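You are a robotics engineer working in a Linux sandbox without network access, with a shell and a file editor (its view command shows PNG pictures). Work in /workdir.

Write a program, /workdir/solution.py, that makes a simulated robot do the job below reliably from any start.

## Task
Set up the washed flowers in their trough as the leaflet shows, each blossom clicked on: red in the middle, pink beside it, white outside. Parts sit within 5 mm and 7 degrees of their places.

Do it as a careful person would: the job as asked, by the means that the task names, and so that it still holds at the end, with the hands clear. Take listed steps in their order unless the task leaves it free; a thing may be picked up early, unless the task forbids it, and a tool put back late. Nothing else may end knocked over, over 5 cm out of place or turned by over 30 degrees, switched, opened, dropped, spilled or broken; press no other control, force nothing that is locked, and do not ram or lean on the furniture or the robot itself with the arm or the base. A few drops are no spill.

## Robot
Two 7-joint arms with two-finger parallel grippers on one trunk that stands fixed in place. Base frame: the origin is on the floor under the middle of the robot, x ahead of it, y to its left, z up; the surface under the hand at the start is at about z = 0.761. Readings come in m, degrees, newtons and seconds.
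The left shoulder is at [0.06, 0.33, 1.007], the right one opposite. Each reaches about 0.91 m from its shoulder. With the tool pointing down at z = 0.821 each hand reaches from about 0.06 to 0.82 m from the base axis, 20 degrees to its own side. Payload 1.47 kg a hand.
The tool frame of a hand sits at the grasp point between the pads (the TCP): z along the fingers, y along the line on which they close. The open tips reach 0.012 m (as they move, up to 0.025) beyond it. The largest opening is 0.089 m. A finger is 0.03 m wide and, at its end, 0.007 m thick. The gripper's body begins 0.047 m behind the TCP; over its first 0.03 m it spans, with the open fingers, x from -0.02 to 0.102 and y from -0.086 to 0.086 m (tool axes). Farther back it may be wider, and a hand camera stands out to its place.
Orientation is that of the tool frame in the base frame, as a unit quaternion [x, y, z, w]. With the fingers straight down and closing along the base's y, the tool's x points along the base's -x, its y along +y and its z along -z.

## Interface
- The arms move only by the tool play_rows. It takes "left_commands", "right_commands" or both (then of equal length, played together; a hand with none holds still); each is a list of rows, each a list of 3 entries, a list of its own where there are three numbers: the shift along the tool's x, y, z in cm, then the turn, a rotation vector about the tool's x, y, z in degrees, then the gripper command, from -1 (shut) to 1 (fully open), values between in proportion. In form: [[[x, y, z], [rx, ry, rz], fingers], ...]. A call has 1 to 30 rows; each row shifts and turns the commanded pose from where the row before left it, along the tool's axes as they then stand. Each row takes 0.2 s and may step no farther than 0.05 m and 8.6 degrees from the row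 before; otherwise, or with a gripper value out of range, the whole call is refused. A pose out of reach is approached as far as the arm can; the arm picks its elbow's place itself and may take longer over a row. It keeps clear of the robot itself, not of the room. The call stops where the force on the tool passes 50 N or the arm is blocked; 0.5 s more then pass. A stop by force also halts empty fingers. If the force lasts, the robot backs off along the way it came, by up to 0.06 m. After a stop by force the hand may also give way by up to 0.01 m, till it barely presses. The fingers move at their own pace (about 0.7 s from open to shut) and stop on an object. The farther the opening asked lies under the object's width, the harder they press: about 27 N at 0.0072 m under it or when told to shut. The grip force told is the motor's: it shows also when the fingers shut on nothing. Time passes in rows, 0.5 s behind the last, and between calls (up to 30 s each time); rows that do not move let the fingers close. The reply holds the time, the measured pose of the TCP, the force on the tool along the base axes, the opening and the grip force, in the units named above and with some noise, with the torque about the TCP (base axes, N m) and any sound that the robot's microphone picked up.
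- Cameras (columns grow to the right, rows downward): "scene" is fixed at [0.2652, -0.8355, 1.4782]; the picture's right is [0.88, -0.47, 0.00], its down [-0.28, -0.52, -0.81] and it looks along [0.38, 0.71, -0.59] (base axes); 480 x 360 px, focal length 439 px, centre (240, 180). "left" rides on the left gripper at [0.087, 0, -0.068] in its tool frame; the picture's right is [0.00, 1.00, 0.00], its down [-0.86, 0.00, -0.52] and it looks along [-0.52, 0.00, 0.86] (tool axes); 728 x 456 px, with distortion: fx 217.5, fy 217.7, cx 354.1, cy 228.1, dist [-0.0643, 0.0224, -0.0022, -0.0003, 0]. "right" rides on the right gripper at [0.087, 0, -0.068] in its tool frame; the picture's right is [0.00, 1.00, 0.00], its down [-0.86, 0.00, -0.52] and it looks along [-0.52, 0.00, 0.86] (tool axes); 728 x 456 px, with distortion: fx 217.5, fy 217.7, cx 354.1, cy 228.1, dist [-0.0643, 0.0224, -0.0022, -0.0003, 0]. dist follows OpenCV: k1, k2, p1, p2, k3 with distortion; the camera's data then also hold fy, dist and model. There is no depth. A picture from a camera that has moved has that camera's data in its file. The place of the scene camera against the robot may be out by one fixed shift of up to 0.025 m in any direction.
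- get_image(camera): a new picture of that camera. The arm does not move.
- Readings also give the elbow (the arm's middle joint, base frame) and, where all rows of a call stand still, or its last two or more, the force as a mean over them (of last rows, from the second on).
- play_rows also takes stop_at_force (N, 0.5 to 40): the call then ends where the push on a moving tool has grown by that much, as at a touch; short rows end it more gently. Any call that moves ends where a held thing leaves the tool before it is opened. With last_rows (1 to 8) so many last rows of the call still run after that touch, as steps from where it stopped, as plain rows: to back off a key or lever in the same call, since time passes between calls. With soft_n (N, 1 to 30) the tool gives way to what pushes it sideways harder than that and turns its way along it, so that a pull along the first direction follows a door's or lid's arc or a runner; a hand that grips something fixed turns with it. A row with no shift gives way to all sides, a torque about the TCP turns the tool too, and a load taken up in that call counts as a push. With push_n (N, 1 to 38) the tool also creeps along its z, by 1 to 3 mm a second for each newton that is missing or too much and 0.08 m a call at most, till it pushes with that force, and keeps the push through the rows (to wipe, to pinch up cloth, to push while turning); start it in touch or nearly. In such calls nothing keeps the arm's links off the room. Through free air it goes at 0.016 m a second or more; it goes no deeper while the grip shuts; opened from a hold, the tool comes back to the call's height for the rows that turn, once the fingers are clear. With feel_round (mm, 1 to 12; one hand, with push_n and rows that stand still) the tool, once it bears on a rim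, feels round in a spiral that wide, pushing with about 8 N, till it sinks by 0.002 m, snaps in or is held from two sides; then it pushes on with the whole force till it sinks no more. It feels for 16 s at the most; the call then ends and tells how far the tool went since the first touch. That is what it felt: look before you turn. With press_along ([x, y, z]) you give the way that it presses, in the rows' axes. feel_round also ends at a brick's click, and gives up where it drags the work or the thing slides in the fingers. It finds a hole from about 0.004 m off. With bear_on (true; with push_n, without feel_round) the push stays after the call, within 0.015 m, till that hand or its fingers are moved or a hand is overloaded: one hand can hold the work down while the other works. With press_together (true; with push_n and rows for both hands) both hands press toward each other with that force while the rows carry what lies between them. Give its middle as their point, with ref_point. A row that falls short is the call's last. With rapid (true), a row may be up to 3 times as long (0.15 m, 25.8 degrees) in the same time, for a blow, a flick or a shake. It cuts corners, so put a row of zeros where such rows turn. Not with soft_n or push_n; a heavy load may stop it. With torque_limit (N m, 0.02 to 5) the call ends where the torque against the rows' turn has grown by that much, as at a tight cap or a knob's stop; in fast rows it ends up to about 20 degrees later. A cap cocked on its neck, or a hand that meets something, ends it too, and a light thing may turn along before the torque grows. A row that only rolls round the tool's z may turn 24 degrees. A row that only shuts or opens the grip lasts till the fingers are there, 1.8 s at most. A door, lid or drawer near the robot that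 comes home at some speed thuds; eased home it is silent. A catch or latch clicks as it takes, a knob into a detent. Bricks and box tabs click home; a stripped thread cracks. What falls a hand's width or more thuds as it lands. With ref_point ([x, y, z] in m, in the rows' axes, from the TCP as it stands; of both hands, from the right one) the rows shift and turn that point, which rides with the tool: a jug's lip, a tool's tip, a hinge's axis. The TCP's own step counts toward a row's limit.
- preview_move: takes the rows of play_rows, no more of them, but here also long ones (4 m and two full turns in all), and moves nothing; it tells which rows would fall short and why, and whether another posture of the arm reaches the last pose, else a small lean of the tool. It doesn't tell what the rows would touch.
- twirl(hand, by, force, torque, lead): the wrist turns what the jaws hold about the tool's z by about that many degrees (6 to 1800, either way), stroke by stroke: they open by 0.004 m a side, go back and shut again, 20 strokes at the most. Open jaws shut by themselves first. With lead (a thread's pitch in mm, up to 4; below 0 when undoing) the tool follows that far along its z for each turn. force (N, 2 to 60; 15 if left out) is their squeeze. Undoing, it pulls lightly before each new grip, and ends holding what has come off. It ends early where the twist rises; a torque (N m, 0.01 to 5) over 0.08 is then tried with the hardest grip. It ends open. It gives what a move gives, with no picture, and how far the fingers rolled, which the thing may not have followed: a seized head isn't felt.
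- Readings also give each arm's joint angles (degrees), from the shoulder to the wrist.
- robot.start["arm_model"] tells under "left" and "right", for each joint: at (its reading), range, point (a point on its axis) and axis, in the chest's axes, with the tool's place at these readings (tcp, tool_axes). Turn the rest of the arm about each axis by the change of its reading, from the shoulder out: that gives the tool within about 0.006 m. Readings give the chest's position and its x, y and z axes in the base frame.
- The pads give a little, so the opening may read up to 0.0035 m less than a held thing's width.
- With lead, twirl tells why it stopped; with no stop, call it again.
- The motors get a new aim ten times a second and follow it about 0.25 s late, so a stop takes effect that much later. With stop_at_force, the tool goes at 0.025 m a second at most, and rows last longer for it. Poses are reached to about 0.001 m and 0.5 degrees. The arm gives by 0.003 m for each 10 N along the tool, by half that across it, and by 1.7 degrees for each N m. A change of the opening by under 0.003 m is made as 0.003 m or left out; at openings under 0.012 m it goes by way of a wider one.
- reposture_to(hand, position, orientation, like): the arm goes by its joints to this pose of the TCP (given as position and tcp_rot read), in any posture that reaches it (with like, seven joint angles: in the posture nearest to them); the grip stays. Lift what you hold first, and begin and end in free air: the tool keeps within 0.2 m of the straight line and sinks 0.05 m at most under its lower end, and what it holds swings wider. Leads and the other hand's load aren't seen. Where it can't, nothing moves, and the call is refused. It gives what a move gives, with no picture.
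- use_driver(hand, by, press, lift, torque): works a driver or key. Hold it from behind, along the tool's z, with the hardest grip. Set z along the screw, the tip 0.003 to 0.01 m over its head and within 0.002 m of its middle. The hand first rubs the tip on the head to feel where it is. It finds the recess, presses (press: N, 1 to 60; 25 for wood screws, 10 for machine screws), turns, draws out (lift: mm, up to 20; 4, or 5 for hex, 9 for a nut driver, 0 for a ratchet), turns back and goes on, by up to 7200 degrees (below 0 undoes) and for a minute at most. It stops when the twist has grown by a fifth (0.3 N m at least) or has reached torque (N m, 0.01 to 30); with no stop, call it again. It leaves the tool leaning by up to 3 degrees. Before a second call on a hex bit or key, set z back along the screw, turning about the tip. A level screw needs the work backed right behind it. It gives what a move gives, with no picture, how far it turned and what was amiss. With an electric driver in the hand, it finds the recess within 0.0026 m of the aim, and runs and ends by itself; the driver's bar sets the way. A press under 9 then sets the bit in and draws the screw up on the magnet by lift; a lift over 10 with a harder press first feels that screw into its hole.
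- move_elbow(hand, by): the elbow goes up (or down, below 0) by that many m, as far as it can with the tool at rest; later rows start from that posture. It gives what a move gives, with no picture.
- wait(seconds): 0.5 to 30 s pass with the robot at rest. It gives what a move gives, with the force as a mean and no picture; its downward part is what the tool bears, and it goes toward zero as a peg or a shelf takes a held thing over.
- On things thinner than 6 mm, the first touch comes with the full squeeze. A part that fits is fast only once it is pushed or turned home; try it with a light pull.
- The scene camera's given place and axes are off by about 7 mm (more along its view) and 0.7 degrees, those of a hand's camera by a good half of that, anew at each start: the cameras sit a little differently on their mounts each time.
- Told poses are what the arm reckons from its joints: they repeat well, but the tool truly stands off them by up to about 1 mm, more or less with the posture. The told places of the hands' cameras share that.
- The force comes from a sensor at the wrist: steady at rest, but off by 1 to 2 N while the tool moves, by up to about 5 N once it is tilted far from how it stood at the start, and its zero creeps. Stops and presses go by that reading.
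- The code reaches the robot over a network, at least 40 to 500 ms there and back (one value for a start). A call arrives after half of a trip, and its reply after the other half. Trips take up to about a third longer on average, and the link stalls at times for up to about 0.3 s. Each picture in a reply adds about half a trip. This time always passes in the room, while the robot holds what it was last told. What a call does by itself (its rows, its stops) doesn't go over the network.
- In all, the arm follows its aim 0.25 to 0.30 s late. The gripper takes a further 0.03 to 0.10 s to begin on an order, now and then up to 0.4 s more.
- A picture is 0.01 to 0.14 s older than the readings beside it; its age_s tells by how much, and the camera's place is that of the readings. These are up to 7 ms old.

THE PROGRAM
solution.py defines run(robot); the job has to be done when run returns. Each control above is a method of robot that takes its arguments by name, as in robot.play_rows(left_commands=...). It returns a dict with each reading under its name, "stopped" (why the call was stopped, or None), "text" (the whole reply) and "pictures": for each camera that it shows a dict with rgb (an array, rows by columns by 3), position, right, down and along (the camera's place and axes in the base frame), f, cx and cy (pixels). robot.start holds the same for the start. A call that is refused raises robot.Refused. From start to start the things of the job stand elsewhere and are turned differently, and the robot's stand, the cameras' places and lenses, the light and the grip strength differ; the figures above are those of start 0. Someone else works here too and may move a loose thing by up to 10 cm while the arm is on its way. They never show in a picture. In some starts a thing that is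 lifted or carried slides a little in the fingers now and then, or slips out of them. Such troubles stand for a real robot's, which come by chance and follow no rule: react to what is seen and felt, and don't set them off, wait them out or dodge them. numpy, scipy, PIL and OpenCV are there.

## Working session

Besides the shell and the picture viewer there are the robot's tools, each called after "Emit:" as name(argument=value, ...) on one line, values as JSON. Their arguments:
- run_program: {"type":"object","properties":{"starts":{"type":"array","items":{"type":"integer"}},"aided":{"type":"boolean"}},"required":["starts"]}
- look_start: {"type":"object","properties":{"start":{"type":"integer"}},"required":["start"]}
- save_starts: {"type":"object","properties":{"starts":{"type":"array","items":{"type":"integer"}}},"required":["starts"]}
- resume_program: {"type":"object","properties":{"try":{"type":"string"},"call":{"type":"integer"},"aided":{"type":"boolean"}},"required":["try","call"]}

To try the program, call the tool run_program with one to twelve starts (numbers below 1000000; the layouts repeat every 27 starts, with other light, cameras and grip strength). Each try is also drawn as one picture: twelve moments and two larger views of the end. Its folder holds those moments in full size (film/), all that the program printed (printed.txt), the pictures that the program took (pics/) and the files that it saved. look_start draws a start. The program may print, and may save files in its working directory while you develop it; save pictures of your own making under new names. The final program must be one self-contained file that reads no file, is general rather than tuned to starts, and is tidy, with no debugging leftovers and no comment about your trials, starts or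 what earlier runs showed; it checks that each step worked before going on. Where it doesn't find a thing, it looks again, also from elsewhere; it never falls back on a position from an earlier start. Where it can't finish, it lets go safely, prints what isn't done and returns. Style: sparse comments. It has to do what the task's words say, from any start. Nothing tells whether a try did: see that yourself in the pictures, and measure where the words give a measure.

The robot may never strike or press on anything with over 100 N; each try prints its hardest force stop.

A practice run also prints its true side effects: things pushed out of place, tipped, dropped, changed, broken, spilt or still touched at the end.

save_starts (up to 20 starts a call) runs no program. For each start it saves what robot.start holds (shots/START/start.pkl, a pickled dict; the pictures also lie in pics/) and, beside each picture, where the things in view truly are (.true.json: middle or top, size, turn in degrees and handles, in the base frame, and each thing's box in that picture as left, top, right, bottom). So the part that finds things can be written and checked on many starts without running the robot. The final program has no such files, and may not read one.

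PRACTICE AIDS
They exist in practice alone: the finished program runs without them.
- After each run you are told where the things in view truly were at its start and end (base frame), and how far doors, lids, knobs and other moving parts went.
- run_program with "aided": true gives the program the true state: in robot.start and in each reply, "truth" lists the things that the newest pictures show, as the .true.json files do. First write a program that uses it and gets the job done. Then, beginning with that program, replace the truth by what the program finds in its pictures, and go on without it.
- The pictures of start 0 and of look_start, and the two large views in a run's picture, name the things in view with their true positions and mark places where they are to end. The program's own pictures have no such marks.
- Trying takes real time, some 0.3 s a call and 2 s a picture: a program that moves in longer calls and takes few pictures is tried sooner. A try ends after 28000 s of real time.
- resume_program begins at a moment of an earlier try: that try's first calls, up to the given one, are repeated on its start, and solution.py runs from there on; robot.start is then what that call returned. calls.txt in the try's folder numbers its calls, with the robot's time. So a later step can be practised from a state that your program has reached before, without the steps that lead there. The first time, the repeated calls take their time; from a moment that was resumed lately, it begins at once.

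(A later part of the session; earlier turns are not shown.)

```bash
cd /workdir && sed -n 520,550p src/60_job.py; cat src/50_grips.py; cat src/30_view.py
```

```text
                    self.survey()
                for name, step in self.steps_left()[:1]:
                    step()
                    print(f"Done: {name}.")
                self.setbacks = 0
            except Setback as setback:
                print(f"Setback: {setback}.")
                self.setbacks += 1
                self.recover()

    def withdraw(self):
        for arm in self.arms * 2:
            try:
                if arm.held:
                    self.set_down(arm, shifted(arm.aim, (self.bench[2, 3] - arm.aim[2, 3]) * Z))
                self.park(arm)
            except Setback as setback:
                print(f"While withdrawing, {setback}.")


def run(robot):
    job = Job(robot)
    job.work()
    job.withdraw()
    left = [name for name, _ in job.steps_left()]
    print(f"Not done: {', '.join(left)}." if left else "The flowers are set up.")
# ---------------------------------------------------------------- grips

def grip_frame(tilt, height, beyond, size, roll=0):
    """A tool frame in a part's frame. The tool leans by `tilt` from the part's axis, crosses it
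    `height` millimetres up, and the finger tips end `beyond` millimetres past it."""
    rotation = turn(Y, -tilt) @ DOWN @ turn(Z, roll)
    return pose(rotation, height * MM * Z + (beyond * MM - tip_reach(size)) * rotation[:, 2])


class Part:
    """A piece of the set.

    `styles` are the ways to hold it for fitting and `rough_styles` those for moving it aside; each is
    a cost and its variants (cost, grip frame). `dodges` are offsets of the hand in a tight spot that the
    closing fingers make good. `rests` are ways to put it on the board, `marks` the points that a camera
    should see, and `rises` the angles over its cross plane to see them from."""

    dodges = [(0, np.eye(4))]

    def __init__(self, frame):
        self.frame = frame

    @property
    def balls(self):
        return moved_balls(self.frame, self.shape)

    def refit(self, views, leeway=1):
        return Fit(self.frame, type(self).outline, views, self.kind, leeway * np.array(self.spread), self.pivot)

    def shown_in(self, view):
        return bool(self.refit([view], 0.4).views)

    def lies_under(self, stem):
        offsets = along(stem.frame, *range(0, 161, 4))[:, None] - self.balls[:, :3]
        return ((norm(offsets[..., :2], axis=-1) < self.balls[:, 3]) & (offsets[..., 2] > 4 * MM)).any()


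class Holder(Part):
    name, shape, spins, lead = "holder", HOLDER_BALLS, (0, 180), 0.062
    outline, kind, spread, pivot = holder_outline, "dark", [3, 3, 2, 1.5, 1.5, 2], 0.025
    size, widths, opening = 0.015, (0.011, 0.019), 0.023
    marks, rises = np.vstack([MOUTHS, MOUTHS * [1, 1.2, 0.1]]), (45, 60)
    styles = [(abs(spin - 90) / 90 + abs(tilt) / 20, [(0, pose(turn(Z, spin)) @ grip_frame(tilt, 65, 10, 0.015))])
              for spin in range(0, 180, 30) for tilt in (0, 12, -12, 22)]
    rough_styles = styles + [(2, [(-beyond / 6, grip_frame(tilt, 67, beyond, 0.015, roll)) for beyond in (6, 3, 0)])
                             for tilt in (40, 55, 68) for roll in (0, 180)]
    rests = [flat_pose(0, 0, 0, yaw) for yaw in (0, 25, -25)]


class SeatedHolder(Holder):
    spread, marks = [2, 2, 2, 0.5, 0.5, 1], MOUTHS


class Stem(Part):
    name, shape, spins, lead = "stem", STEM_BALLS, range(0, 360, 10), 0.04
    outline, kind, spread, pivot = stem_outline, "green", [3, 3, 8, 2, 2, 0], STEM_LENGTH / 2
    size, widths, opening = 0.008, (0.004, 0.0115), 0.018
    marks, rises = np.outer([0, 15, 30, 45, 60, 150, 160], MM * Z), (-15, 25)
    styles = [(abs(tilt - 62) / 20, [(abs(height - 55) / 15 + (7 - beyond) / 3, grip_frame(tilt, height, beyond, 0.008))
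                                     for height in (55, 60, 46, 37) for beyond in (7, 5, 3.5)])
              for tilt in (62, 74, 50)]
    rough_styles = [(abs(tilt - 90) / 30, [(abs(height - 55) / 60 + (6 - beyond) / 3, grip_frame(tilt, height, beyond, 0.008, roll))
                                           for height in (55, 40, 25, 10, 0, 156, 163) for beyond in (6, 3)
                                           if height < 100 or tilt <= 90])
                    for tilt in (90, 68, 112, 50, 130) for roll in (0, 180)]
    dodges = [(abs(aside) / 6 + abs(skew) / 15, flat_pose(0, aside * MM, 0, skew)) for aside in (0, 3, -3) for skew in (0, 12, -12)]
    rests = [flat_pose(0, 0, 0.016, yaw) @ raised(pose(turn(Y, 87)), -STEM_LENGTH / 2)
             for yaw in (90, -90, 60, -60, 120, -120)]


class PlantedStem(Stem):
    outline, spread = planted_outline, [2, 2, 4, 1.5, 1.5, 0]
    marks = np.outer([45, 55, 65, 150, 160], MM * Z)


class Blossom(Part):
    shape, spins, lead = BLOSSOM_BALLS, range(0, 360, 15), 0.03
    size, widths, opening = 0.040, (0.022, 0.052), 0.060
    marks, rises = np.outer([8, 12, 30], MM * Z), (-35, 28)
    styles = [(tilt / 25, [(0, grip_frame(tilt, 27, 10, 0.040, roll))]) for tilt in (0, 15, 28, 40, 52) for roll in (0, 180)]
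    rough_styles = styles + [(3, [((27 - height) / 10, grip_frame(tilt, height, beyond, 0.040, roll))
                                  for height, beyond in ((27, 6), (21, 6), (17, 5))])
                             for tilt in (80, 105, 120, 135) for roll in (0, 180)]
    rests = [np.eye(4)] + [flat_pose(0, 0, height, yaw) @ pose(turn(Y, tilt))
                           for height, tilt in ((0.015, 68), (0.022, 84)) for yaw in (0, 90, 180, 270)]

    def __init__(self, frame, colour):
        super().__init__(frame)
        self.colour, self.name = colour, f"{colour} blossom"

    def refit(self, views, leeway=1):
        guess = blossom_near(along(self.frame, 20), {view: view.room(0.5) for view in views}, leeway * 4 * MM)[1]
        lean = 0 if abs(guess[2, 2]) > 0.99 else 8
        return Fit(guess, socket_outline, views, "green", [3, 3, 3, lean, lean, 0], 6 * MM)

    def shown_in(self, view):
        return (view.at("petal_like", petal_spots(self.frame, 8, 14, 19)).mean() > 0.35
                and (petal_colour(self.frame, [view]) == "white") == (self.colour == "white"))


class Reach:
    """A tool frame, the frame from which it is approached, and the posture there."""

    def __init__(self, cost=np.inf, tool=None, hover=None, joints=None, grip=None):
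        self.cost, self.tool, self.hover, self.joints, self.grip = cost, tool, hover, joints, grip


def best_reach(arm, part, frame, variants, world, lead=None, slack=0):
    """The best of the grips on the part at this frame, at any turn about its axis.

    The hand comes along its own z, or with `lead` along the part's axis. The fingers may graze
    other things by `slack` millimetres."""
    options = [(cost + extra, grip, dodge) for cost, grip in variants for extra, dodge in part.dodges[:None if slack > 1 else 1]]
    prices, grips, dodges = map(np.array, zip(*options))
    tools = np.array([frame @ pose(turn(Z, spin)) @ grips @ dodges for spin in part.spins])
    tools = tools[tools[:, 0, 2, 2] < -0.05]
    if not len(tools):
        return Reach()
    fingers, body = finger_balls(part.opening), grown(BODY_BALLS, 4 * MM)
    fingers, body = (np.vstack([balls, balls - [0, 0, 0.025, 0]]) for balls in (fingers, body))
    nearby = world.around(tools[..., :3, 3].mean((0, 1)), 0.2)
    gaps = nearby.gap(moved_balls(tools, np.vstack([finger_balls(part.size), fingers]))) / MM
    free = gaps > 0.8 - slack
    room = world.gap(moved_balls(tools[free], body)) / MM
    costs = np.where(free, prices + np.maximum(0, 3 - gaps) / 2 + np.minimum(0, gaps) ** 2, np.inf)
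    costs[free] += np.where(room > 0, np.maximum(0, 15 - room) / 16, np.inf)
    rows = np.flatnonzero(np.isfinite(costs.min(1)))
    if not len(rows):
        return Reach()
    chosen = costs[rows].argmin(1)
    tools, costs = tools[rows, chosen], costs[rows, chosen]
    hovers = np.array([shifted(tool, -0.05 * tool[:3, 2] if lead is None else lead * frame[:3, 2]) for tool in tools])
    joints, strain = arm.reachable(hovers, world, 2 * MM, part.size if lead else part.opening)
    costs = costs + strain + arm.kinematics.solve(tools, joints, 10)[1] / 2
    best = costs.argmin()
    return Reach(costs[best], tools[best], hovers[best], joints[best], grips[chosen[best]])


class Plan:
    """How an arm takes a part and where it brings it: to its seat, or else aside."""

    def __init__(self, cost=np.inf, part=None, arm=None, pick=None, put=None, slack=0):
        self.cost, self.part, self.arm, self.pick, self.put, self.slack = cost, part, arm, pick, put, slack
        self.aside = False


def cheapest(options):
    return min(options, key=lambda option: option.cost, default=Plan())


# ---------------------------------------------------------------- pictures

FIXED_POINT = 4096


def compact(image):
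    return np.round(image * FIXED_POINT).astype(np.int16)


def sample(image, pixels):
    pixels = np.asarray(pixels, np.float32)
    flat = pixels.reshape(-1, 2)
    padded = np.vstack([flat, np.zeros((-len(flat) % 512, 2), np.float32)]).reshape(-1, 512, 2)
    values = cv2.remap(image, padded, None, cv2.INTER_LINEAR, borderMode=cv2.BORDER_REPLICATE)
    values = values.reshape(-1, *image.shape[2:])[:len(flat)].reshape(pixels.shape[:-1] + image.shape[2:])
    return values / np.float32(FIXED_POINT if image.dtype == np.int16 else 1)


def blurred(image, sigma):
    return cv2.GaussianBlur(np.asarray(image, np.float32), (0, 0), sigma)


def ramp(values, low, high):
    return np.clip((values - low) / (high - low), 0, 1)


class View:
    """One picture of a hand camera."""

    def __init__(self, picture, arm):
        self.arm, self.opening = arm, arm.width
        self.rgb = np.ascontiguousarray(picture["rgb"], np.uint8)
        axes = np.column_stack([picture["right"], picture["down"], picture["along"]])
        self.told = pose(Rotation.from_matrix(axes).as_matrix(), picture["position"])
        self.mount = inverse(arm.frame) @ self.told
        self.hiders = Obstacles()
        self.focal = np.array([picture["f"], picture.get("fy", picture["f"])])
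        self.centre = np.array([picture["cx"], picture["cy"]]) - 0.5
        self.distortion = np.array(picture.get("dist", np.zeros(5)), float)

    @property
    def frame(self):
        return self.told @ self.arm.lens_fix

    @property
    def tool(self):
        return self.told @ inverse(self.arm.mount)

    @property
    def position(self):
        return self.frame[:3, 3]

    def project(self, points):
        local = apply(inverse(self.frame), points)
        x, y = np.moveaxis(np.clip(local[..., :2] / np.maximum(local[..., 2:], 1e-6), -3, 3), -1, 0)
        k1, k2, p1, p2, k3 = self.distortion
        r = x * x + y * y
        gain = 1 + r * (k1 + r * (k2 + r * k3))
        bent = np.stack([x * gain + 2 * p1 * x * y + p2 * (r + 2 * x * x),
                         y * gain + 2 * p2 * x * y + p1 * (r + 2 * y * y)], -1)
        return np.where(r[..., None] < 4.5, bent * self.focal + self.centre, -1e3)

    def bearings(self, pixels):
        flat = (np.asarray(pixels, float).reshape(-1, 1, 2) - self.centre) / self.focal
        flat = cv2.undistortPoints(flat, np.eye(3), self.distortion)[:, 0]
        return unit(np.column_stack([flat, np.ones(len(flat))]))

    def rays(self, pixels):
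        return self.bearings(pixels) @ self.frame[:3, :3].T

    def at(self, channel, points):
        return sample(getattr(self, channel), self.project(points))

    def shows(self, points):
        return (self.at("clear", points) > 0.99) & ~self.hiders.hide(self.position, points)

    def forget_colours(self):
        for name, member in vars(View).items():
            if isinstance(member, cached_property):
                vars(self).pop(name, None)

    def contrast(self, kind, pixels, normals):
        """How strongly a light, dark, black or green thing ends at the pixels."""
        inside, outside = pixels - normals, pixels + normals
        if kind == "green":
            change = norm(sample(self.tones, inside) - sample(self.tones, outside), axis=-1)
            return change / 2 * sample(self.greenish, inside - unit(normals))
        change = sample(self.light, inside) - sample(self.light, outside)
        return change * {"light": 1, "dark": -1, "black": -0.25}[kind]

    @cached_property
    def clear(self):
        """One where the picture is not taken up by the camera's own hand."""
        mask = np.pad(compact(np.ones(np.subtract(self.rgb.shape[:2], 4))), 2)
        self.blot(mask, moved_balls(self.tool, grown(finger_balls(self.opening), MM)))
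        mask[max(0, round(self.project(apply(self.tool, (0.023, 0, -0.045)))[1])):] = 0
        return mask

    def room(self, farthest):
        """For each pixel, how far the camera sees before a known thing or its own hand."""
        height, width = self.clear.shape
        pixels = np.stack(np.meshgrid(np.arange(1.5, width, 4), np.arange(1.5, height, 4)), -1)
        ranges = self.hiders.ranges(self.position, self.rays(pixels)).reshape(pixels.shape[:2])
        return cv2.resize(compact(np.minimum(ranges, farthest)), (width, height)) * (self.clear > 0)

    def blot(self, image, balls):
        for ball, pixel in zip(balls, self.project(balls[:, :3])):
            size = self.focal[0] * ball[3] / max(apply(inverse(self.frame), ball[:3])[2], 0.01)
            cv2.circle(image, (round(pixel[0]), round(pixel[1])), round(size), 0, -1)

    @cached_property
    def light(self):
        return compact(np.log(blurred(self.rgb.mean(2), 0.6) + 25))

    @cached_property
    def tones(self):
        return compact(np.log(blurred(self.rgb, 0.6) / self.arm.tint + 8))

    def mix(self, red, green, blue):
        return cv2.transform(self.tones.astype(np.float32), np.array([[red, green, blue]]) / FIXED_POINT)

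    @property
    def green(self):
        return self.mix(-0.5, 1, -0.5)

    @property
    def warm(self):
        return self.mix(1, 0, -1)

    def lime(self, leniency):
        """High on stems and blossom sockets, low on the bluer holder."""
        lime = np.minimum(np.minimum(self.mix(0, 1, -1), 1.6 * self.green), self.mix(-5, 5, 0) + 0.3)
        return compact(ramp(lime + leniency, 0.22, 0.42) * ramp(self.warm + leniency, -0.15, 0.05))

    @cached_property
    def stem_like(self):
        return self.lime(0)

    @cached_property
    def greenish(self):
        return self.lime(0.1)

    @cached_property
    def petal_like(self):
        """High on rosy colours, and on grey that is broken up by folds."""
        folds, green = blurred(np.abs(blurred(self.light, 0.7) - blurred(self.light, 3)), 2.5) / FIXED_POINT, self.green
        grey = ramp(-green, -0.1, -0.05) * ramp(-np.abs(self.warm), -0.4, -0.25)
        return compact(np.maximum(ramp(-green, 0.1, 0.2), 0.9 * grey * ramp(folds, 0.01, 0.028)))

    @cached_property
    def holder_like(self):
        """High on a dull green, low on the brighter cloth and the yellower stems."""
        green, warm = blurred(self.green, 1), blurred(self.warm, 1)
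        return compact(ramp(green, 0.05, 0.13) * ramp(-green, -0.5, -0.38) * ramp(-warm, -0.18, -0.03))


def edge(a, b, outward, count):
    """Points of a straight edge, each with its tangent and its outward direction."""
    points = np.linspace(a, b, count)
    return np.stack(np.broadcast_arrays(points, unit(points[-1] - points[0]), unit(outward)), 1)


def moved_edges(frame, edges):
    return edges @ frame[:3, :3].T + np.outer([1, 0, 0], frame[:3, 3])


class Tracing:
    """The edges of a thing at a guessed frame, as one view would show them."""

    def __init__(self, view, frame, edges, kind):
        self.view, self.frame, self.kind = view, frame, kind
        self.points = apply(inverse(frame), edges[:, 0])
        pixels = view.project(edges[:, 0])
        normals = unit(view.project(edges[:, 0] + MM * edges[:, 1]) - pixels)[:, ::-1] * [1, -1]
        outward = view.project(edges[:, 0] + MM * edges[:, 2]) - pixels
        self.normals = normals * np.sign((outward * normals).sum(1))[:, None]

    def pixels(self, steps):
        return self.view.project(apply(nudged(self.frame, steps), self.points))

    def match(self, steps, width):
        return np.tanh(self.view.contrast(self.kind, self.pixels(steps), width * self.normals).clip(0) / 0.15).sum(-1)

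    def find(self, step, reach):
        """Looks across each edge for its true place; returns how far each find is trusted."""
        offsets = np.arange(-reach - 0.5, reach + 0.51, 0.5)
        pixels, normals = self.pixels(step), self.normals[:, None]
        fall = self.view.contrast(self.kind, pixels[:, None] + offsets[:, None] * normals, normals)
        peaks = (fall[:, 1:-1] >= fall[:, :-2]) & (fall[:, 1:-1] >= fall[:, 2:])
        best = 1 + (peaks * fall[:, 1:-1] * (1 - 0.5 * (offsets[1:-1] / reach) ** 2)).argmax(1)
        before, peak, after = (fall[np.arange(len(best)), best + i] for i in (-1, 0, 1))
        fine = np.clip((after - before) / np.maximum(2 * (2 * peak - before - after), 1e-9), -1, 1)
        self.found = pixels + (offsets[best] + fine / 2)[:, None] * self.normals
        return ((peak > 0.04) & (peak >= before) & (peak >= after)) * np.minimum(1, peak / 0.15)

    def misses(self, steps):
        return ((self.pixels(steps) - self.found) * self.normals).sum(-1)


def fit_tracings(tracings, spread, reaches=(3, 2, 1.5)):
    """The step, of about `spread` at most, that fits the tracings best, and the share of each that fits."""
    spread, random = np.maximum(spread, 1e-3), np.random.default_rng(0)
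    count, steps = sum(len(t.points) for t in tracings), np.zeros((12, 6))
    for scale, width in ((1, 2.5), (0.5, 2.5), (0.25, 2), (0.12, 1.5), (0.06, 1.2)):
        steps = np.vstack([steps, np.repeat(steps, 45, 0) + scale * spread * random.normal(size=(540, 6))])
        scores = sum(t.match(steps, width) for t in tracings) / count - 0.006 * ((steps / spread) ** 2).sum(1)
        steps = steps[np.argsort(-scores)[:12]]
    step, prior = steps[0], np.diag(spread ** -2)
    for reach in reaches:
        trusts = [t.find(step, reach) for t in tracings]
        miss = np.hstack([t.misses(step) for t in tracings])
        slope = (np.hstack([t.misses(step + 0.01 * np.eye(6)) for t in tracings]) - miss).T / 0.01
        trust, change = np.hstack(trusts) * (np.abs(slope).max(1) < 100), np.zeros(6)
        for scale in (1, 0.6, 0.4, 0.4):
            weighted = slope.T * trust / (1 + ((miss + slope @ change) / max(1, scale * reach)) ** 2) ** 2
            change = -np.linalg.solve(weighted @ slope + prior, weighted @ miss + prior @ step)
        step = step + change
    return step, [(np.abs(t.misses(step)) < 1.2) & (trust > 0) for t, trust in zip(tracings, trusts)]


class Fit:
    """A thing's pose refined against its outline in several views.

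    `support` is the share of the outline that fits, and `views` are those that bear it out."""

    def __init__(self, guess, outline, views, kind, spread, pivot=0.0, hiders=Obstacles()):
        centre, tracings = raised(guess, pivot), []
        for view in views:
            edges = outline(guess, view)
            if len(edges):
                edges = edges[view.shows(edges[:, 0]) & ~hiders.hide(view.position, edges[:, 0])]
            if len(edges) >= 6:
                tracings.append(Tracing(view, centre, edges, kind))
        step, seen = fit_tracings(tracings, spread) if tracings else (np.zeros(6), [])
        self.frame = raised(nudged(centre, step), -pivot)
        self.support = np.hstack(seen + [False]).mean()
        self.views = [t.view for t, fits in zip(tracings, seen) if fits.mean() > 0.4 and fits.sum() >= 6]


def pinned_down(*fits, apart=30):
    """Whether two views from sides that many degrees apart bear out all the fits."""
    frame = fits[0].frame
    sights = [unit(across(view.position - frame[:3, 3], frame[:3, 2]))
              for view in fits[0].views if all(view in fit.views for fit in fits)]
    return any(apart < angle(a, b) < 180 - apart for a, b in combinations(sights, 2))
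```

```bash
cd /workdir && cat src/35_calib.py src/40_parts.py; cat dev_log.py; cat n.sh b.sh
```

```text
# ---------------------------------------------------------------- camera calibration

def finger_outline(opening):
    tip, half, edges = tip_reach(opening) / MM, opening / 2 / MM, []
    for side in (-1, 1):
        pad, back = side * (half + 0.3), side * (half + 6.65)
        edges += [edge((16, back, tip - 4), (16, back, tip - 13), side * Y, 6),
                  edge((14.7, pad + side * 2.4, tip - 1.35), (14.7, pad + side * 4.7, tip - 1.35), X + Z, 4),
                  edge((10, pad, tip - 1.1), (-10, pad, tip - 1.1), -side * Y, 10),
                  edge((-14.7, pad, tip - 6), (-14.7, pad, tip - 30), -side * Y, 10)]
    return np.vstack(edges) * [[MM], [1], [1]]


def matched_bearings(views):
    sift, features, pairs = cv2.SIFT_create(1200, contrastThreshold=0.012), [], []
    for view in views:
        points, marks = sift.detectAndCompute(view.rgb.mean(2).astype(np.uint8), np.uint8(view.clear > 0))
        if len(points) > 10:
            features.append((view, view.bearings([np.subtract(p.pt, 0.25) for p in points]), marks))
    for (first, a, marks_a), (second, b, marks_b) in combinations(features, 2):
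        matches = [(m.queryIdx, m.trainIdx) for m, rival in cv2.BFMatcher().knnMatch(marks_a, marks_b, k=2)
                   if m.distance < 0.8 * rival.distance]
        if len(matches) > 5 and norm(first.position - second.position) > 0.03:
            i, j = np.transpose(matches)
            pairs.append((first, a[i], second, b[j]))
    return pairs


def calibrate(arm, views):
    """Finds how the camera sits on its mount: its place from the fingers, its turn from the scene."""
    mount = arm.mount
    arm.lens_fix = np.eye(4)
    step, seen = fit_tracings([Tracing(view, view.frame, moved_edges(view.tool, finger_outline(view.opening)), "black")
                               for view in views if view.opening > 0.015], [4, 4, 8, 0.3, 0.3, 0.3], (12, 6, 3, 2))
    if np.hstack(seen).mean() < 0.6:
        raise Setback(f"the {arm.side} camera does not show its fingers clearly")
    arm.lens_fix = inverse(nudged(np.eye(4), step))
    pivot = pose(position=apply(inverse(mount @ arm.lens_fix), (0.005, 0, 0.008)))
    pairs = matched_bearings(views)

    def turned(twist):
        return arm.lens_fix @ nudged(pivot, [0, 0, 0, *twist]) @ inverse(pivot)

    def misses(twist):
        fix, out = turned(twist), []
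        for first, a, second, b in pairs:
            one, two = first.told @ fix, second.told @ fix
            a, b, base = a @ one[:3, :3].T, b @ two[:3, :3].T, unit(two[:3, 3] - one[:3, 3])
            out.append(first.focal[0] * (np.cross(base, a) * b).sum(1)
                       / np.hypot(norm(np.cross(base, a), axis=1), norm(np.cross(base, b), axis=1)))
        return np.concatenate(out + [2 * twist])

    twist = np.zeros(3)
    for gate, scale in ((5, 1.5), (2, 0.5)):
        near = np.abs(misses(twist)) < gate
        twist = least_squares(lambda t: misses(t)[near], twist, loss="cauchy", f_scale=scale).x
    arm.lens_fix = turned(twist)


def balance(arm, views, bench):
    """Takes the grey board as the camera's neutral colour."""
    spots = apply(bench, [(x, y, 0) for x in np.linspace(-0.17, 0.05, 15) for y in np.linspace(-0.36, 0.36, 45)])
    colours = np.vstack([view.at("rgb", spots)[view.at("clear", spots) > 0.99] for view in views]) + 1
    arm.tint = np.median(colours / colours.mean(1, keepdims=True), 0).astype(np.float32)
    for view in views:
        view.forget_colours()


# ---------------------------------------------------------------- shapes of the parts
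# The bench frame lies on the board under the trough's middle: x away from the robot, y along the trough.

RIM, RIM_RADIUS = np.array([25.1, 90.1, 42.6]) * MM, 3 * MM
RACKS = [(np.array([15, 265, 15]) * MM, np.array([14, 79, 15]) * MM),
         (np.array([-60, 265, 15]) * MM, np.array([14, 46.5, 15]) * MM)]
PEGS = np.array([(5, -170, 5), (5, -250, 5), (5, -330, 5), (-85, -210, 5), (-85, -290, 5)]) * MM
PLATE, PLATE_FOOT = np.array([20.7, 86.1, 11.1]) * MM, 2.3 * MM
MOUTHS = np.array([(0, 0, 74.7), (0, 34.4, 65.4), (0, -34.4, 65.4), (0, 68.4, 54.4), (0, -68.4, 54.4)]) * MM
TUBE_LEANS = np.array([0, 10.9, -10.9, 21, -21])
TUBE_AXES = np.array([turn(X, -lean) @ Z for lean in TUBE_LEANS])
TUBE_RADIUS, BORE_RADIUS, BORE_DEPTH = 7.75 * MM, 4.2 * MM, 39.5 * MM
STEM_LENGTH, STEM_RADIUS, PIN_LENGTH, PIN_RADIUS = 160 * MM, 4 * MM, 10 * MM, 2.8 * MM
SOCKET_RADIUS, MIDDLE_HEIGHT, HEAD_HEIGHT, LYING_TILT = 6.2 * MM, 20 * MM, 27 * MM, 53


def ring(centre, axis, radius, count, outward=1):
    frame = axis_pose(centre, axis)
    angles = np.linspace(0, 2 * np.pi, count, endpoint=False)
    radial = np.column_stack([np.cos(angles), np.sin(angles), 0 * angles])
    return moved_edges(frame, np.stack([radius * radial, np.cross(Z, radial), outward * radial], 1))


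def rod_sides(a, b, radius, view, count):
    side = unit(np.cross(b - a, a - view.position))
    return np.vstack([edge(a + s * radius * side, b + s * radius * side, s * side, count) for s in (-1, 1)])


def rod_end(end, outward, radius, view, arc=35, count=5):
    """The part of a rod's end that stands out against what lies behind it."""
    sight = unit(end - view.position)
    front = unit(across(sight, outward)) * (-1 if sight @ outward > 0 else 1)
    angles = np.radians(np.linspace(-arc, arc, count))[:, None]
    radial = np.cos(angles) * front + np.sin(angles) * np.cross(outward, front)
    return np.stack([end + radius * radial, np.cross(outward, radial), np.tile(outward, (count, 1))], 1)


def sides_of(corner):
    """The sides of a level rectangle about the z axis, short of its corners: their ends and outward direction."""
    for out, run in ((X, Y), (-X, Y), (Y, X), (-Y, X)):
        middle, half = corner * (out + Z), run * (corner - 6 * MM)
        yield middle - half, middle + half, out


def along(part, *millimetres):
    """Points on the axis of a stem or blossom, measured from its lower end."""
    return np.squeeze(part[:3, 3] + MM * np.array(millimetres, float)[:, None] * part[:3, 2])


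STEM_BALLS = np.vstack([balls_along(3 * MM * Z, 157 * MM * Z, 4.5 * MM, 28),
                        MM * np.array([(0, 0, 82, 8), (0, 0, 93, 12), (0, 0, 106, 16), (0, 0, 118, 18),
                                       (0, 0, 128, 16)])])
TUBE_BALLS = np.vstack([balls_along(m - 5 * MM * a, m - m[2] / a[2] * a * 0.8, 8 * MM, 7) for m, a in zip(MOUTHS, TUBE_AXES)])
HOLDER_BALLS = np.vstack([TUBE_BALLS] + [balls_along((x, -0.082, 0.0062), (x, 0.082, 0.0062), 6 * MM, 21)
                                         for x in (-0.0165, -0.0055, 0.0055, 0.0165)])
BLOSSOM_BALLS = np.vstack([MM * np.array([(0, 0, 6, 7), (0, 0, 25, 14)]),
                           np.column_stack([ring(27 * MM * Z, Z, 14 * MM, 10)[:, 0], np.full(10, 10 * MM)])])


def trough_outline(bench, view):
    edges = np.vstack([rod_sides(*apply(bench, [a, b]), RIM_RADIUS, view, 19 if out[0] else 9) for a, b, out in sides_of(RIM)])
    return edges[edges[:, 2, 2] > 0]


def holder_outline(holder, view):
    eye, plate, tubes, bores = apply(inverse(holder), view.position), [], [], []
    for a, b, out in sides_of(PLATE):
        down = (PLATE_FOOT - PLATE[2]) * Z
        near, above = (eye - a) @ out > 0, eye[2] > a[2]
        low = near == above
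        plate.append(edge(a + low * down, b + low * down, (-Z if low else Z) if near else out, 12))
    for mouth, axis in zip(apply(holder, MOUTHS), TUBE_AXES @ holder[:3, :3].T):
        tubes += [rod_sides(mouth - 30 * MM * axis, mouth - 2 * MM * axis, TUBE_RADIUS, view, 7),
                  rod_end(mouth, axis, TUBE_RADIUS, view)]
        if unit(view.position - mouth) @ axis > 0.4:
            bores.append(ring(mouth, axis, BORE_RADIUS, 10))
    plate, tubes = moved_edges(holder, np.vstack(plate)), np.vstack(tubes)
    hidden = Obstacles(groups=[moved_balls(holder, TUBE_BALLS)]).hide(view.position, plate[:, 0])
    beside = tubes[:, 0] + 3.5 * MM * unit(across(tubes[:, 2], unit(tubes[:, 0] - view.position)))
    free = Obstacles(groups=[moved_balls(holder, HOLDER_BALLS)]).ranges(view.position, unit(beside - view.position)) > 2
    return np.vstack([plate[~hidden], tubes[free], *bores])


def foot_outline(stem, view, top=64):
    return np.vstack([rod_sides(*along(stem, 2, top), STEM_RADIUS, view, 14),
                      rod_end(stem[:3, 3], -stem[:3, 2], STEM_RADIUS, view)])


def pin_outline(stem, view):
    return np.vstack([rod_sides(*along(stem, 141, 148), STEM_RADIUS, view, 4),
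                      rod_sides(*along(stem, 152, 158), PIN_RADIUS, view, 5),
                      rod_end(along(stem, 160), stem[:3, 2], PIN_RADIUS, view)])


def stem_outline(stem, view):
    return np.vstack([foot_outline(stem, view), pin_outline(stem, view)])


def planted_outline(stem, view):
    return np.vstack([rod_sides(*along(stem, 45, 68), STEM_RADIUS, view, 9), pin_outline(stem, view)])


def socket_outline(blossom, view):
    edges = np.vstack([rod_sides(*along(blossom, 1, 10.5), SOCKET_RADIUS, view, 7),
                       rod_end(blossom[:3, 3], -blossom[:3, 2], SOCKET_RADIUS, view, 60, 9)])
    points = apply(inverse(blossom), edges[:, 0])
    sights = apply(inverse(blossom), view.position) - points
    at_petals = points + sights * ((24 * MM - points[:, 2]) / np.maximum(sights[:, 2], 1e-6))[:, None]
    return edges[norm(at_petals[:, :2], axis=1) > 24 * MM]


# ---------------------------------------------------------------- finding the parts

def plan_grid(frame, x_range, y_range, z, step):
    x, y = np.meshgrid(np.arange(*x_range, step), np.arange(*y_range, step), indexing="ij")
    return apply(frame, np.stack([x, y, np.full_like(x, z)], -1))


def best_placing(layers, yaws, step):
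    """Slides weighted point patterns over maps; gives the best score, its cell and its yaw."""
    best = (-np.inf, None, None)
    for yaw in yaws:
        score = 0
        for image, points, weight in layers:
            cells = np.round(points @ turn(Z, yaw).T / step).astype(int)[:, :2]
            size = np.abs(cells).max(0)
            kernel = np.zeros(2 * size + 1, np.float32)
            np.add.at(kernel, tuple((cells + size).T), weight / len(cells))
            score = score + cv2.filter2D(image.astype(np.float32), -1, kernel, borderType=cv2.BORDER_REPLICATE)
        if score.max() > best[0]:
            best = (score.max(), np.unravel_index(score.argmax(), score.shape), yaw)
    return best


def border(centre, half, grow):
    corners = centre + (half + grow) * np.array([(1, 1, 0), (1, -1, 0), (-1, -1, 0), (-1, 1, 0), (1, 1, 0)])
    return np.vstack([np.linspace(a, b, int(norm(b - a) / (2 * MM)) + 1) for a, b in zip(corners, corners[1:])])


def find_bench(view, surface):
    """A rough bench frame, from the trough's bright rim and the two wooden racks."""
    step = 2.5 * MM
    grid = plan_grid(np.eye(4), (0.3, 0.95), (-0.45, 0.7), surface + 0.048, step)
    light, warm = view.at("light", grid), view.at("warm", grid - 0.016 * Z)
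    wood = ramp(warm - np.median(warm), 0.1, 0.45)
    layers = [(light, border(0, RIM, 0), 1), (light, border(0, RIM, 10 * MM), -1)]
    for centre, half in RACKS:
        layers += [(wood, border(centre, half, -7 * MM), 1), (wood, border(centre, half, 15 * MM), -1)]
    score, cell, yaw = best_placing(layers, np.arange(-30, 31, 2), step)
    return flat_pose(*grid[cell][:2], surface + 0.008, yaw) if score > 0.8 else None


def nearest(views, frame):
    """The half of the views that were taken closest to the frame."""
    return sorted(views, key=lambda view: norm(view.position - frame[:3, 3]))[:(len(views) + 1) // 2]


def sighted(view, room, channel, points):
    """A channel's values at the points, and whether the view has room to see them."""
    pixels = view.project(points)
    return sample(getattr(view, channel), pixels), sample(room, pixels) > norm(points - view.position, axis=-1) - 4 * MM


def stem_scores(middles, axes, rooms):
    """How well stems at these places would explain the pictures."""
    core, bare, leafy, ends = np.linspace(3, 157, 20), [5, 20, 35, 50, 65, 155], [100, 110, 120], [-4, -9, 164, 169]
    sides = np.repeat([0, 1, -1, 1, -1, 0], [20, 6, 6, 3, 3, 4]) * 7.5 * MM
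    heights = np.concatenate([core, bare, bare, leafy, leafy, ends]) * MM - STEM_LENGTH / 2
    weights = np.repeat([1 / 20, -0.4 / 12, 0.15 / 6, -0.3 / 4], [20, 12, 6, 4])
    total, count = 0, 1e-3
    for view, room in rooms.items():
        side = unit(np.cross(axes, middles - view.position))
        points = middles[:, None] + heights[:, None] * axes[:, None] + sides[:, None] * side[:, None]
        value, seen = sighted(view, room, "stem_like", points)
        seen = seen * np.where(weights > 0, 0.7 + value / 2, 1.2 - value / 2)
        total, count = total + seen * value, count + seen
    return (total / np.maximum(count, 2)) @ weights


def polish(score, places, axes, rounds, shift, lean, tries=24):
    """Random search that improves several guesses of a place and an axis at once."""
    random, count = np.random.default_rng(0), len(places)
    for scale in np.geomspace(1, 0.15, rounds):
        noise = scale * random.normal(size=(count, tries, 7)) * (np.arange(tries) > 0)[:, None]
        new_places = places[:, None] + shift * (noise[..., :3] + 2 * noise[..., 6:] * axes[:, None])
        new_axes = unit(axes[:, None] + lean * noise[..., 3:6])
        scores = score(new_places.reshape(-1, 3), new_axes.reshape(-1, 3)).reshape(count, tries)
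        best = np.arange(count), scores.argmax(1)
        places, axes = new_places[best], new_axes[best]
    return places, axes, scores[best]


def cloud_of(channel, rooms, floor, heights):
    """The points over a floor grid at which most views find the channel high."""
    cloud = []
    for z in heights:
        points, hits, count = floor.reshape(-1, 3) + z * Z, 0, 0
        for view, room in rooms.items():
            value, seen = sighted(view, room, channel, points)
            hits, count = hits + seen * value, count + seen
        cloud.append(points[(hits > 1.4) & (hits > 0.62 * count)])
    return np.vstack(cloud)


def holder_scores(frames, rooms):
    """How well holders at these frames would explain the pictures."""
    tubes = np.vstack([MOUTHS - back * MM * TUBE_AXES for back in (5, 22)])
    solid = np.vstack([tubes, border(7 * MM * Z, PLATE, -4 * MM)[::12]])
    empty = np.vstack([tubes + 0.018 * X, tubes - 0.018 * X, MOUTHS + 0.012 * TUBE_AXES, border(0, PLATE, 8 * MM)[::12]])
    points, total, count = apply(frames, np.vstack([solid, empty])), 0, 0
    for view, room in rooms.items():
        value, seen = sighted(view, room, "holder_like", points)
        total, count = total + seen * value, count + seen
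    likeness = total / np.maximum(count, 2)
    return likeness[:, :len(solid)].mean(1) - 0.7 * likeness[:, len(solid):].mean(1)


def holder_guess(rooms, body, random):
    """The holder's rough frame in a cloud of its points, however it stands or lies."""
    length = np.linalg.eigh(np.cov(body.T))[1][:, 2]
    upright = axis_pose(body.mean(0), length, np.cross(length, Z)) @ pose(turn(X, 90))
    frames = np.array([upright @ pose(turn(Y, roll)) for roll in range(0, 360, 30)])
    for scale in np.geomspace(8, 1, 16):
        trials = nudged(frames[:, None], scale * random.normal(size=(len(frames), 50, 6)) * (np.arange(50) > 0)[:, None])
        scores = holder_scores(trials.reshape(-1, 4, 4) @ pose(position=-0.025 * Z), rooms).reshape(-1, 50)
        frames = trials[np.arange(len(frames)), scores.argmax(1)][np.argsort(-scores.max(1))[:int(1 + scale)]]
    return raised(frames[0], -0.025)


def find_holder(rooms, cloud):
    """Tries the densest parts of the cloud in turn; None if none of them is the holder."""
    random = np.random.default_rng(0)
    cloud = random.permutation(cloud)[:2000]
    for _ in range(12):
        close = cdist(cloud, cloud) < 0.09
        if close.sum(1).max(initial=0) < 30:
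            break
        body = close[close.sum(1).argmax()]
        guess = holder_guess(rooms, cloud[body], random)
        fit = Fit(guess, holder_outline, nearest(rooms, guess), "dark", [4] * 6, 0.025)
        if fit.support > 0.45:
            return fit.frame
        cloud = cloud[~body]
    return None


def off_axis(points, part, low, high):
    """The distance of points from a stretch of a part's axis, given in millimetres."""
    local = apply(inverse(part), points)
    return norm(local - np.clip(local[..., 2:], low * MM, high * MM) * Z, axis=-1)


def same_stem(a, b):
    return (off_axis(along(a, *range(0, 161, 8)), b, 0, 160) < 9 * MM).mean() > 0.45


def stem_guesses(rooms, cloud, random):
    """Stems that would run through the cloud, each with its score."""
    def score(middles, axes):
        return stem_scores(middles, axes, rooms)

    a, b = cloud[random.integers(len(cloud), size=(2, 40000))]
    fitting = np.flatnonzero(np.abs(norm(b - a, axis=1) - 0.1) < 0.06)[:2500]
    if len(fitting) < 10:
        return []
    a, b = a[fitting], b[fitting]
    axes = unit(b - a)
    middles = (a + b) / 2 + axes * ((STEM_LENGTH - norm(b - a, axis=1)) * random.uniform(-0.5, 0.5, len(a)))[:, None]
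    scores, picks = score(middles, axes), []
    for _ in range(6):
        best = scores.argmax()
        picks.append(best)
        scores[(norm(middles - middles[best], axis=1) < 0.015) & (np.abs(axes @ axes[best]) > 0.97)] = -1
    middles, axes, scores = polish(score, np.vstack([middles[picks]] * 2), np.vstack([axes[picks], -axes[picks]]),
                                   16, 3 * MM, 0.05)
    return [(scores[i], axis_pose(middles[i] - STEM_LENGTH / 2 * axes[i], axes[i])) for i in np.argsort(-scores)]


def find_stems(rooms, cloud, most):
    """Finds the surest stem and blots it out of the rooms, then the next surest."""
    random, stems = np.random.default_rng(0), []
    for _ in range(most + 3):
        guesses = stem_guesses(rooms, cloud, random) if len(stems) < most and len(cloud) > 15 else []
        guesses = [guess for score, guess in guesses[:4] if score > 0.6]
        if not guesses:
            break
        for guess in guesses:
            fit = Fit(guess, stem_outline, nearest(rooms, raised(guess, 0.08)), "green", [2, 2, 8, 2, 2, 0], STEM_LENGTH / 2)
            if fit.support > 0.45 and not any(same_stem(fit.frame, other) for other in stems):
                stems.append(fit.frame)
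                for view, room in rooms.items():
                    view.blot(room, moved_balls(fit.frame, STEM_BALLS))
                break
        cloud = cloud[off_axis(cloud, fit.frame, 0, 160) > 8 * MM]
    return stems


def blossom_scores(heads, axes, rooms):
    """How well blossoms at these places would explain the pictures."""
    first = unit(np.cross(axes, [0.6, 0.79, 0.1]))
    angles = np.linspace(0, 4 * np.pi, 12, endpoint=False)[:, None]
    radii, weights = np.repeat([13 * MM, 33 * MM], 6)[:, None], np.repeat([1 / 6, -0.3 / 6], 6)
    petals = heads[:, None] + radii * (np.cos(angles) * first[:, None] + np.sin(angles) * np.cross(axes, first)[:, None])
    petal, petal_count, socket, socket_count = 0, 0, 0, 0
    for view, room in rooms.items():
        value, seen = sighted(view, room, "petal_like", petals)
        petal, petal_count = petal + seen * value, petal_count + seen
        feet = heads - (HEAD_HEIGHT - 3 * MM) * axes
        sights = unit(view.position - feet)
        value, seen = sighted(view, room, "stem_like", feet + 4 * MM * unit(across(sights, axes)))
        seen = seen * ramp(-(sights * axes).sum(1), -0.74, -0.62)
        socket, socket_count = socket + seen * value, socket_count + seen
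    return (petal / np.maximum(petal_count, 2)) @ weights + socket / np.maximum(socket_count, 2)


def blossom_near(spot, rooms, scatter):
    """The likeliest blossom with its middle near the spot, and its score."""
    def score(middles, axes):
        return (blossom_scores(middles + (HEAD_HEIGHT - MIDDLE_HEIGHT) * axes, axes, rooms)
                + 0.1 * ramp(np.abs(axes[:, 2]), 0.95, 1) - 0.2 * ramp(np.abs(middles[:, 2] - spot[2]), 5 * MM, 0.03))

    rests = [Z] * 8 + [-Z] * 4 + [turn(Z, heading) @ turn(Y, LYING_TILT) @ Z for heading in range(0, 360, 20)]
    axes = np.repeat(rests, 40, 0)
    middles = spot + np.random.default_rng(0).normal(size=axes.shape) * scatter * [1.2, 1.2, 0.7]
    best = np.argsort(-score(middles, axes))[:6]
    middles, axes, scores = polish(score, middles[best], axes[best], 8, 2 * MM, 0.1)
    best = scores.argmax()
    axis = axes[best] * (Z if abs(axes[best, 2]) > 0.96 else 1)
    return scores[best], axis_pose(middles[best] - MIDDLE_HEIGHT * axes[best], axis)


def find_blossoms(rooms, floor, world):
    """Places over the floor grid that look like blossoms, each with its score."""
    grid, hits, count = floor + 0.022 * Z, 0, 0
    for view, room in rooms.items():
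        value, seen = sighted(view, room, "petal_like", grid)
        hits, count = hits + seen * value, count + seen
    likeness = blurred(hits / np.maximum(count, 2.5), 2)
    peaks = (likeness == ndimage.maximum_filter(likeness, 7)) & (likeness > 0.5)
    spots = grid[peaks][np.argsort(-likeness[peaks])]
    spots = spots[world.gaps(np.insert(spots, 3, 10 * MM, axis=1)) > 0]
    return [blossom_near(spot - 4 * MM * Z, rooms, 7 * MM) for spot in spots[:16]]


def petal_spots(blossom, *radii):
    return apply(blossom, np.vstack([ring(HEAD_HEIGHT * Z, Z, radius * MM, 12)[:, 0] for radius in radii]))


def petal_colour(blossom, views):
    spots = petal_spots(blossom, 5, 12)
    colours = np.vstack([view.at("rgb", spots)[view.shows(spots)] / view.arm.tint for view in views]) + 2
    redness = np.median(np.log(colours[:, 0] / colours[:, 1])) if len(colours) else 0.0
    return "red" if redness > 0.9 else "pink" if redness > 0.27 else "white"




import pickle as _pickle, time as _time, traceback as _tb, resource as _res, sys as _sys
_TRUTH, _NOTES, _FITS, _JOB, _CALLS = [], [], [], [], [0]
_say = print
def print(*a, **k):
    line = " ".join(str(x) for x in a)
    with open("notes.txt", "a") as f: f.write(line + "\n")
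    if not line.startswith((" ","Done")): _NOTES.append(line.replace("Setback: ", ""))
def _dump(name, x):
    with open(name, "ab") as f: _pickle.dump(x, f)
def _part(p): return p and (type(p).__name__, p.frame, getattr(p, "colour", None))
def _state():
    job = _JOB[-1]
    return dict(call=_CALLS[0], bench=job.bench, holder=job.holder and job.holder.frame, loose=[_part(p) for p in job.loose],
                planted={k: p.frame for k, p in job.planted.items()}, crowned={k: _part(p) for k, p in job.crowned.items()},
                held={a.side: (a.held.name, a.load) for a in job.arms if a.held},
                arms={a.side: dict(lens_fix=a.lens_fix, tint=a.tint, mounts=a.mounts[:9], held=_part(a.held), grasp=a.grasp, opening=a.opening, aim=a.aim) for a in job.arms},
                readings={k: v for k, v in job.left.readings.items() if k not in ("pictures", "truth", "text", "arm_model")})
def _logged_look(self, *a, **k):
    reply = self.robot.get_image(camera=self.side)
    pic = reply["pictures"][self.side]
    f = _sys._getframe(1); tag = []
    while f: tag.append(f.f_code.co_name); f = f.f_back
    extra = _state()
    _dump("log2.pkl", dict(side=self.side, pic={k: v for k, v in pic.items() if k != "rgb"}, sum=int(pic["rgb"].sum()), fix=self.lens_fix.copy(), tint=self.tint.copy(), tag=[t for t in tag if t not in ("look", "new")][:4], truth=reply.get("truth"), extra=extra, readings=extra["readings"]))
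    _TRUTH.append(reply.get("truth"))
    print(f"  [{len(_TRUTH)-1}{self.side[0]} {self.readings['clock']:.0f}]")
    view = View(pic, self); self.mounts.append(view.mount); view.index = len(_TRUTH) - 1
    return view
Arm.look = _logged_look
class _Robot:
    def __init__(s, robot): s._r = robot; s.start = robot.start; s.Refused = robot.Refused
    def __getattr__(s, name):
        def call(**k):
            e = dict(name=name, args=k, state=_state())
            try:
                r = getattr(s._r, name)(**k); _CALLS[0] += 1
                e["reply"] = {k: v for k, v in r.items() if k not in ("pictures", "truth")}
                return r
            except s.Refused as x:
                e["refused"] = str(x); print("  refused", _CALLS[0], name, k.get("hand"), _f(k.get("like", 0)))
                raise
            finally: _dump("calls.pkl", e)
        return call
def _f(x): return "[" + " ".join("%.1f" % v for v in np.ravel(x)) + "]"
def _err(A, B): return _f(np.r_[step_between(A, B)] * [1e3, 1e3, 1e3, 1, 1, 1])
def _wrap(cls, name, after):
    old = getattr(cls, name)
    def new(self, *a, **k):
        r = old(self, *a, **k); after(self, r, *a, **k); return r
    setattr(cls, name, new)
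def _fit(self, r, guess, outline, views, kind, spread, pivot=0, hiders=None):
    name = getattr(outline, "__name__", "foot_")[:-8] or "foot"; views = list(views)
    _FITS.append(dict(name=name, guess=guess, frame=self.frame, views=[v.index for v in views], good=[v.index for v in self.views], spread=spread, pivot=pivot))
    if len(views) < 7: print(f"  fit{len(_FITS)-1} {name} {_err(raised(guess, pivot), raised(self.frame, pivot))} {self.support:.2f} {','.join(str(v.index) + ('' if v in self.views else 'x') for v in views)}")
_wrap(Fit, "__init__", _fit)
_wrap(Job, "__init__", lambda s, r, *a: _JOB.append(s))
_note = Arm.note
def _noted(self, reply, off):
    if reply["stopped"] or reply.get("heard"): print("  stop", self.side[0], reply["clock"], str(reply["stopped"]).split("; the comm")[0].replace("the force on the tool changed by as much as was asked", "touch").replace("it sank and bears again, or is held from two sides", "sank").split("hand): ")[-1][:150], reply.get("heard", ""), reply[self.side + "_width"])
    _note(self, reply, off)
Arm.note = _noted
_wrap(Job, "lower", lambda s, r, *a, **k: print("  lower", round(r * 1e3, 1), *a[3:]))
_wrap(Job, "take", lambda s, r, arm, part, pick: print("  took", arm.side, part.name, arm.width, "tilt", round(angle(pick.grip[:3, 2], -Z)), "tip", _f(apply(pick.grip, (0, 0, tip_reach(part.size))) * 1e3), "call", _CALLS[0]))
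_wrap(Job, "choose", lambda s, r, *a: print("  choose", r.part.name, _f(apply(inverse(s.bench), along(r.part.frame, 0, 160 if r.part.name == "stem" else 27)) * 1e3), r.arm.side, "ASIDE" * r.aside, _f([r.cost, r.pick.cost, r.put.cost]), "call", _CALLS[0]))
def _stock(s, r, views):
    T = {(t["name"], tuple(t["centre"])): t for v in views for t in _TRUTH[v.index] or []}.values()
    def off(p):
        c = along(p.frame, {"stem": 80, "holder": 38}.get(p.name, 19)); d = [norm(c - t["centre"]) for t in T if t["name"].endswith(p.name)]
        return round(min(d) * 1e3) if d else (apply(inverse(s.bench), c)[:2] * 1e3).round().astype(int).tolist()
    print("  stock", " ".join(f"{p.name[0]}{off(p)}" for p in s.loose))
_wrap(Job, "take_stock", _stock)
_run = run
def run(robot):
    t = _time.time(); c = _time.process_time()
    try:
        _run(_Robot(robot))
    except Exception:
        print("CRASH " + _tb.format_exc()[-600:])
    finally:
        _pickle.dump(_FITS, open("fits.pkl", "wb"))
        _say(" ".join(n + (f" x{_NOTES.count(n)}" if _NOTES.count(n) > 1 else "") for n in dict.fromkeys(_NOTES))[-800:])
        _say("real", round(_time.time() - t), "cpu", round(_time.process_time() - c), "views", len(_TRUTH), "MB", _res.getrusage(_res.RUSAGE_SELF).ru_maxrss // 1024)
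#!/bin/bash
# n.sh RUN [from-pattern] [lines]
awk '/^  \[/{printf "%s",substr($0,3);next}{print}' /workdir/runs/$1/notes.txt | sed -n "/${2:-.}/,\$p" | head -${3:-60} | cut -c1-230
#!/bin/bash
# lines before each setback
for r in "$@"; do echo "== $r"; ./n.sh $r . 2000 | grep -B${B:-4} -m${M:-3} "^Setback\|^While\|CRASH" | sed 's/\(\[[0-9]*[lr] [0-9]*\]\)\{5,\}/[..]/'; done
```

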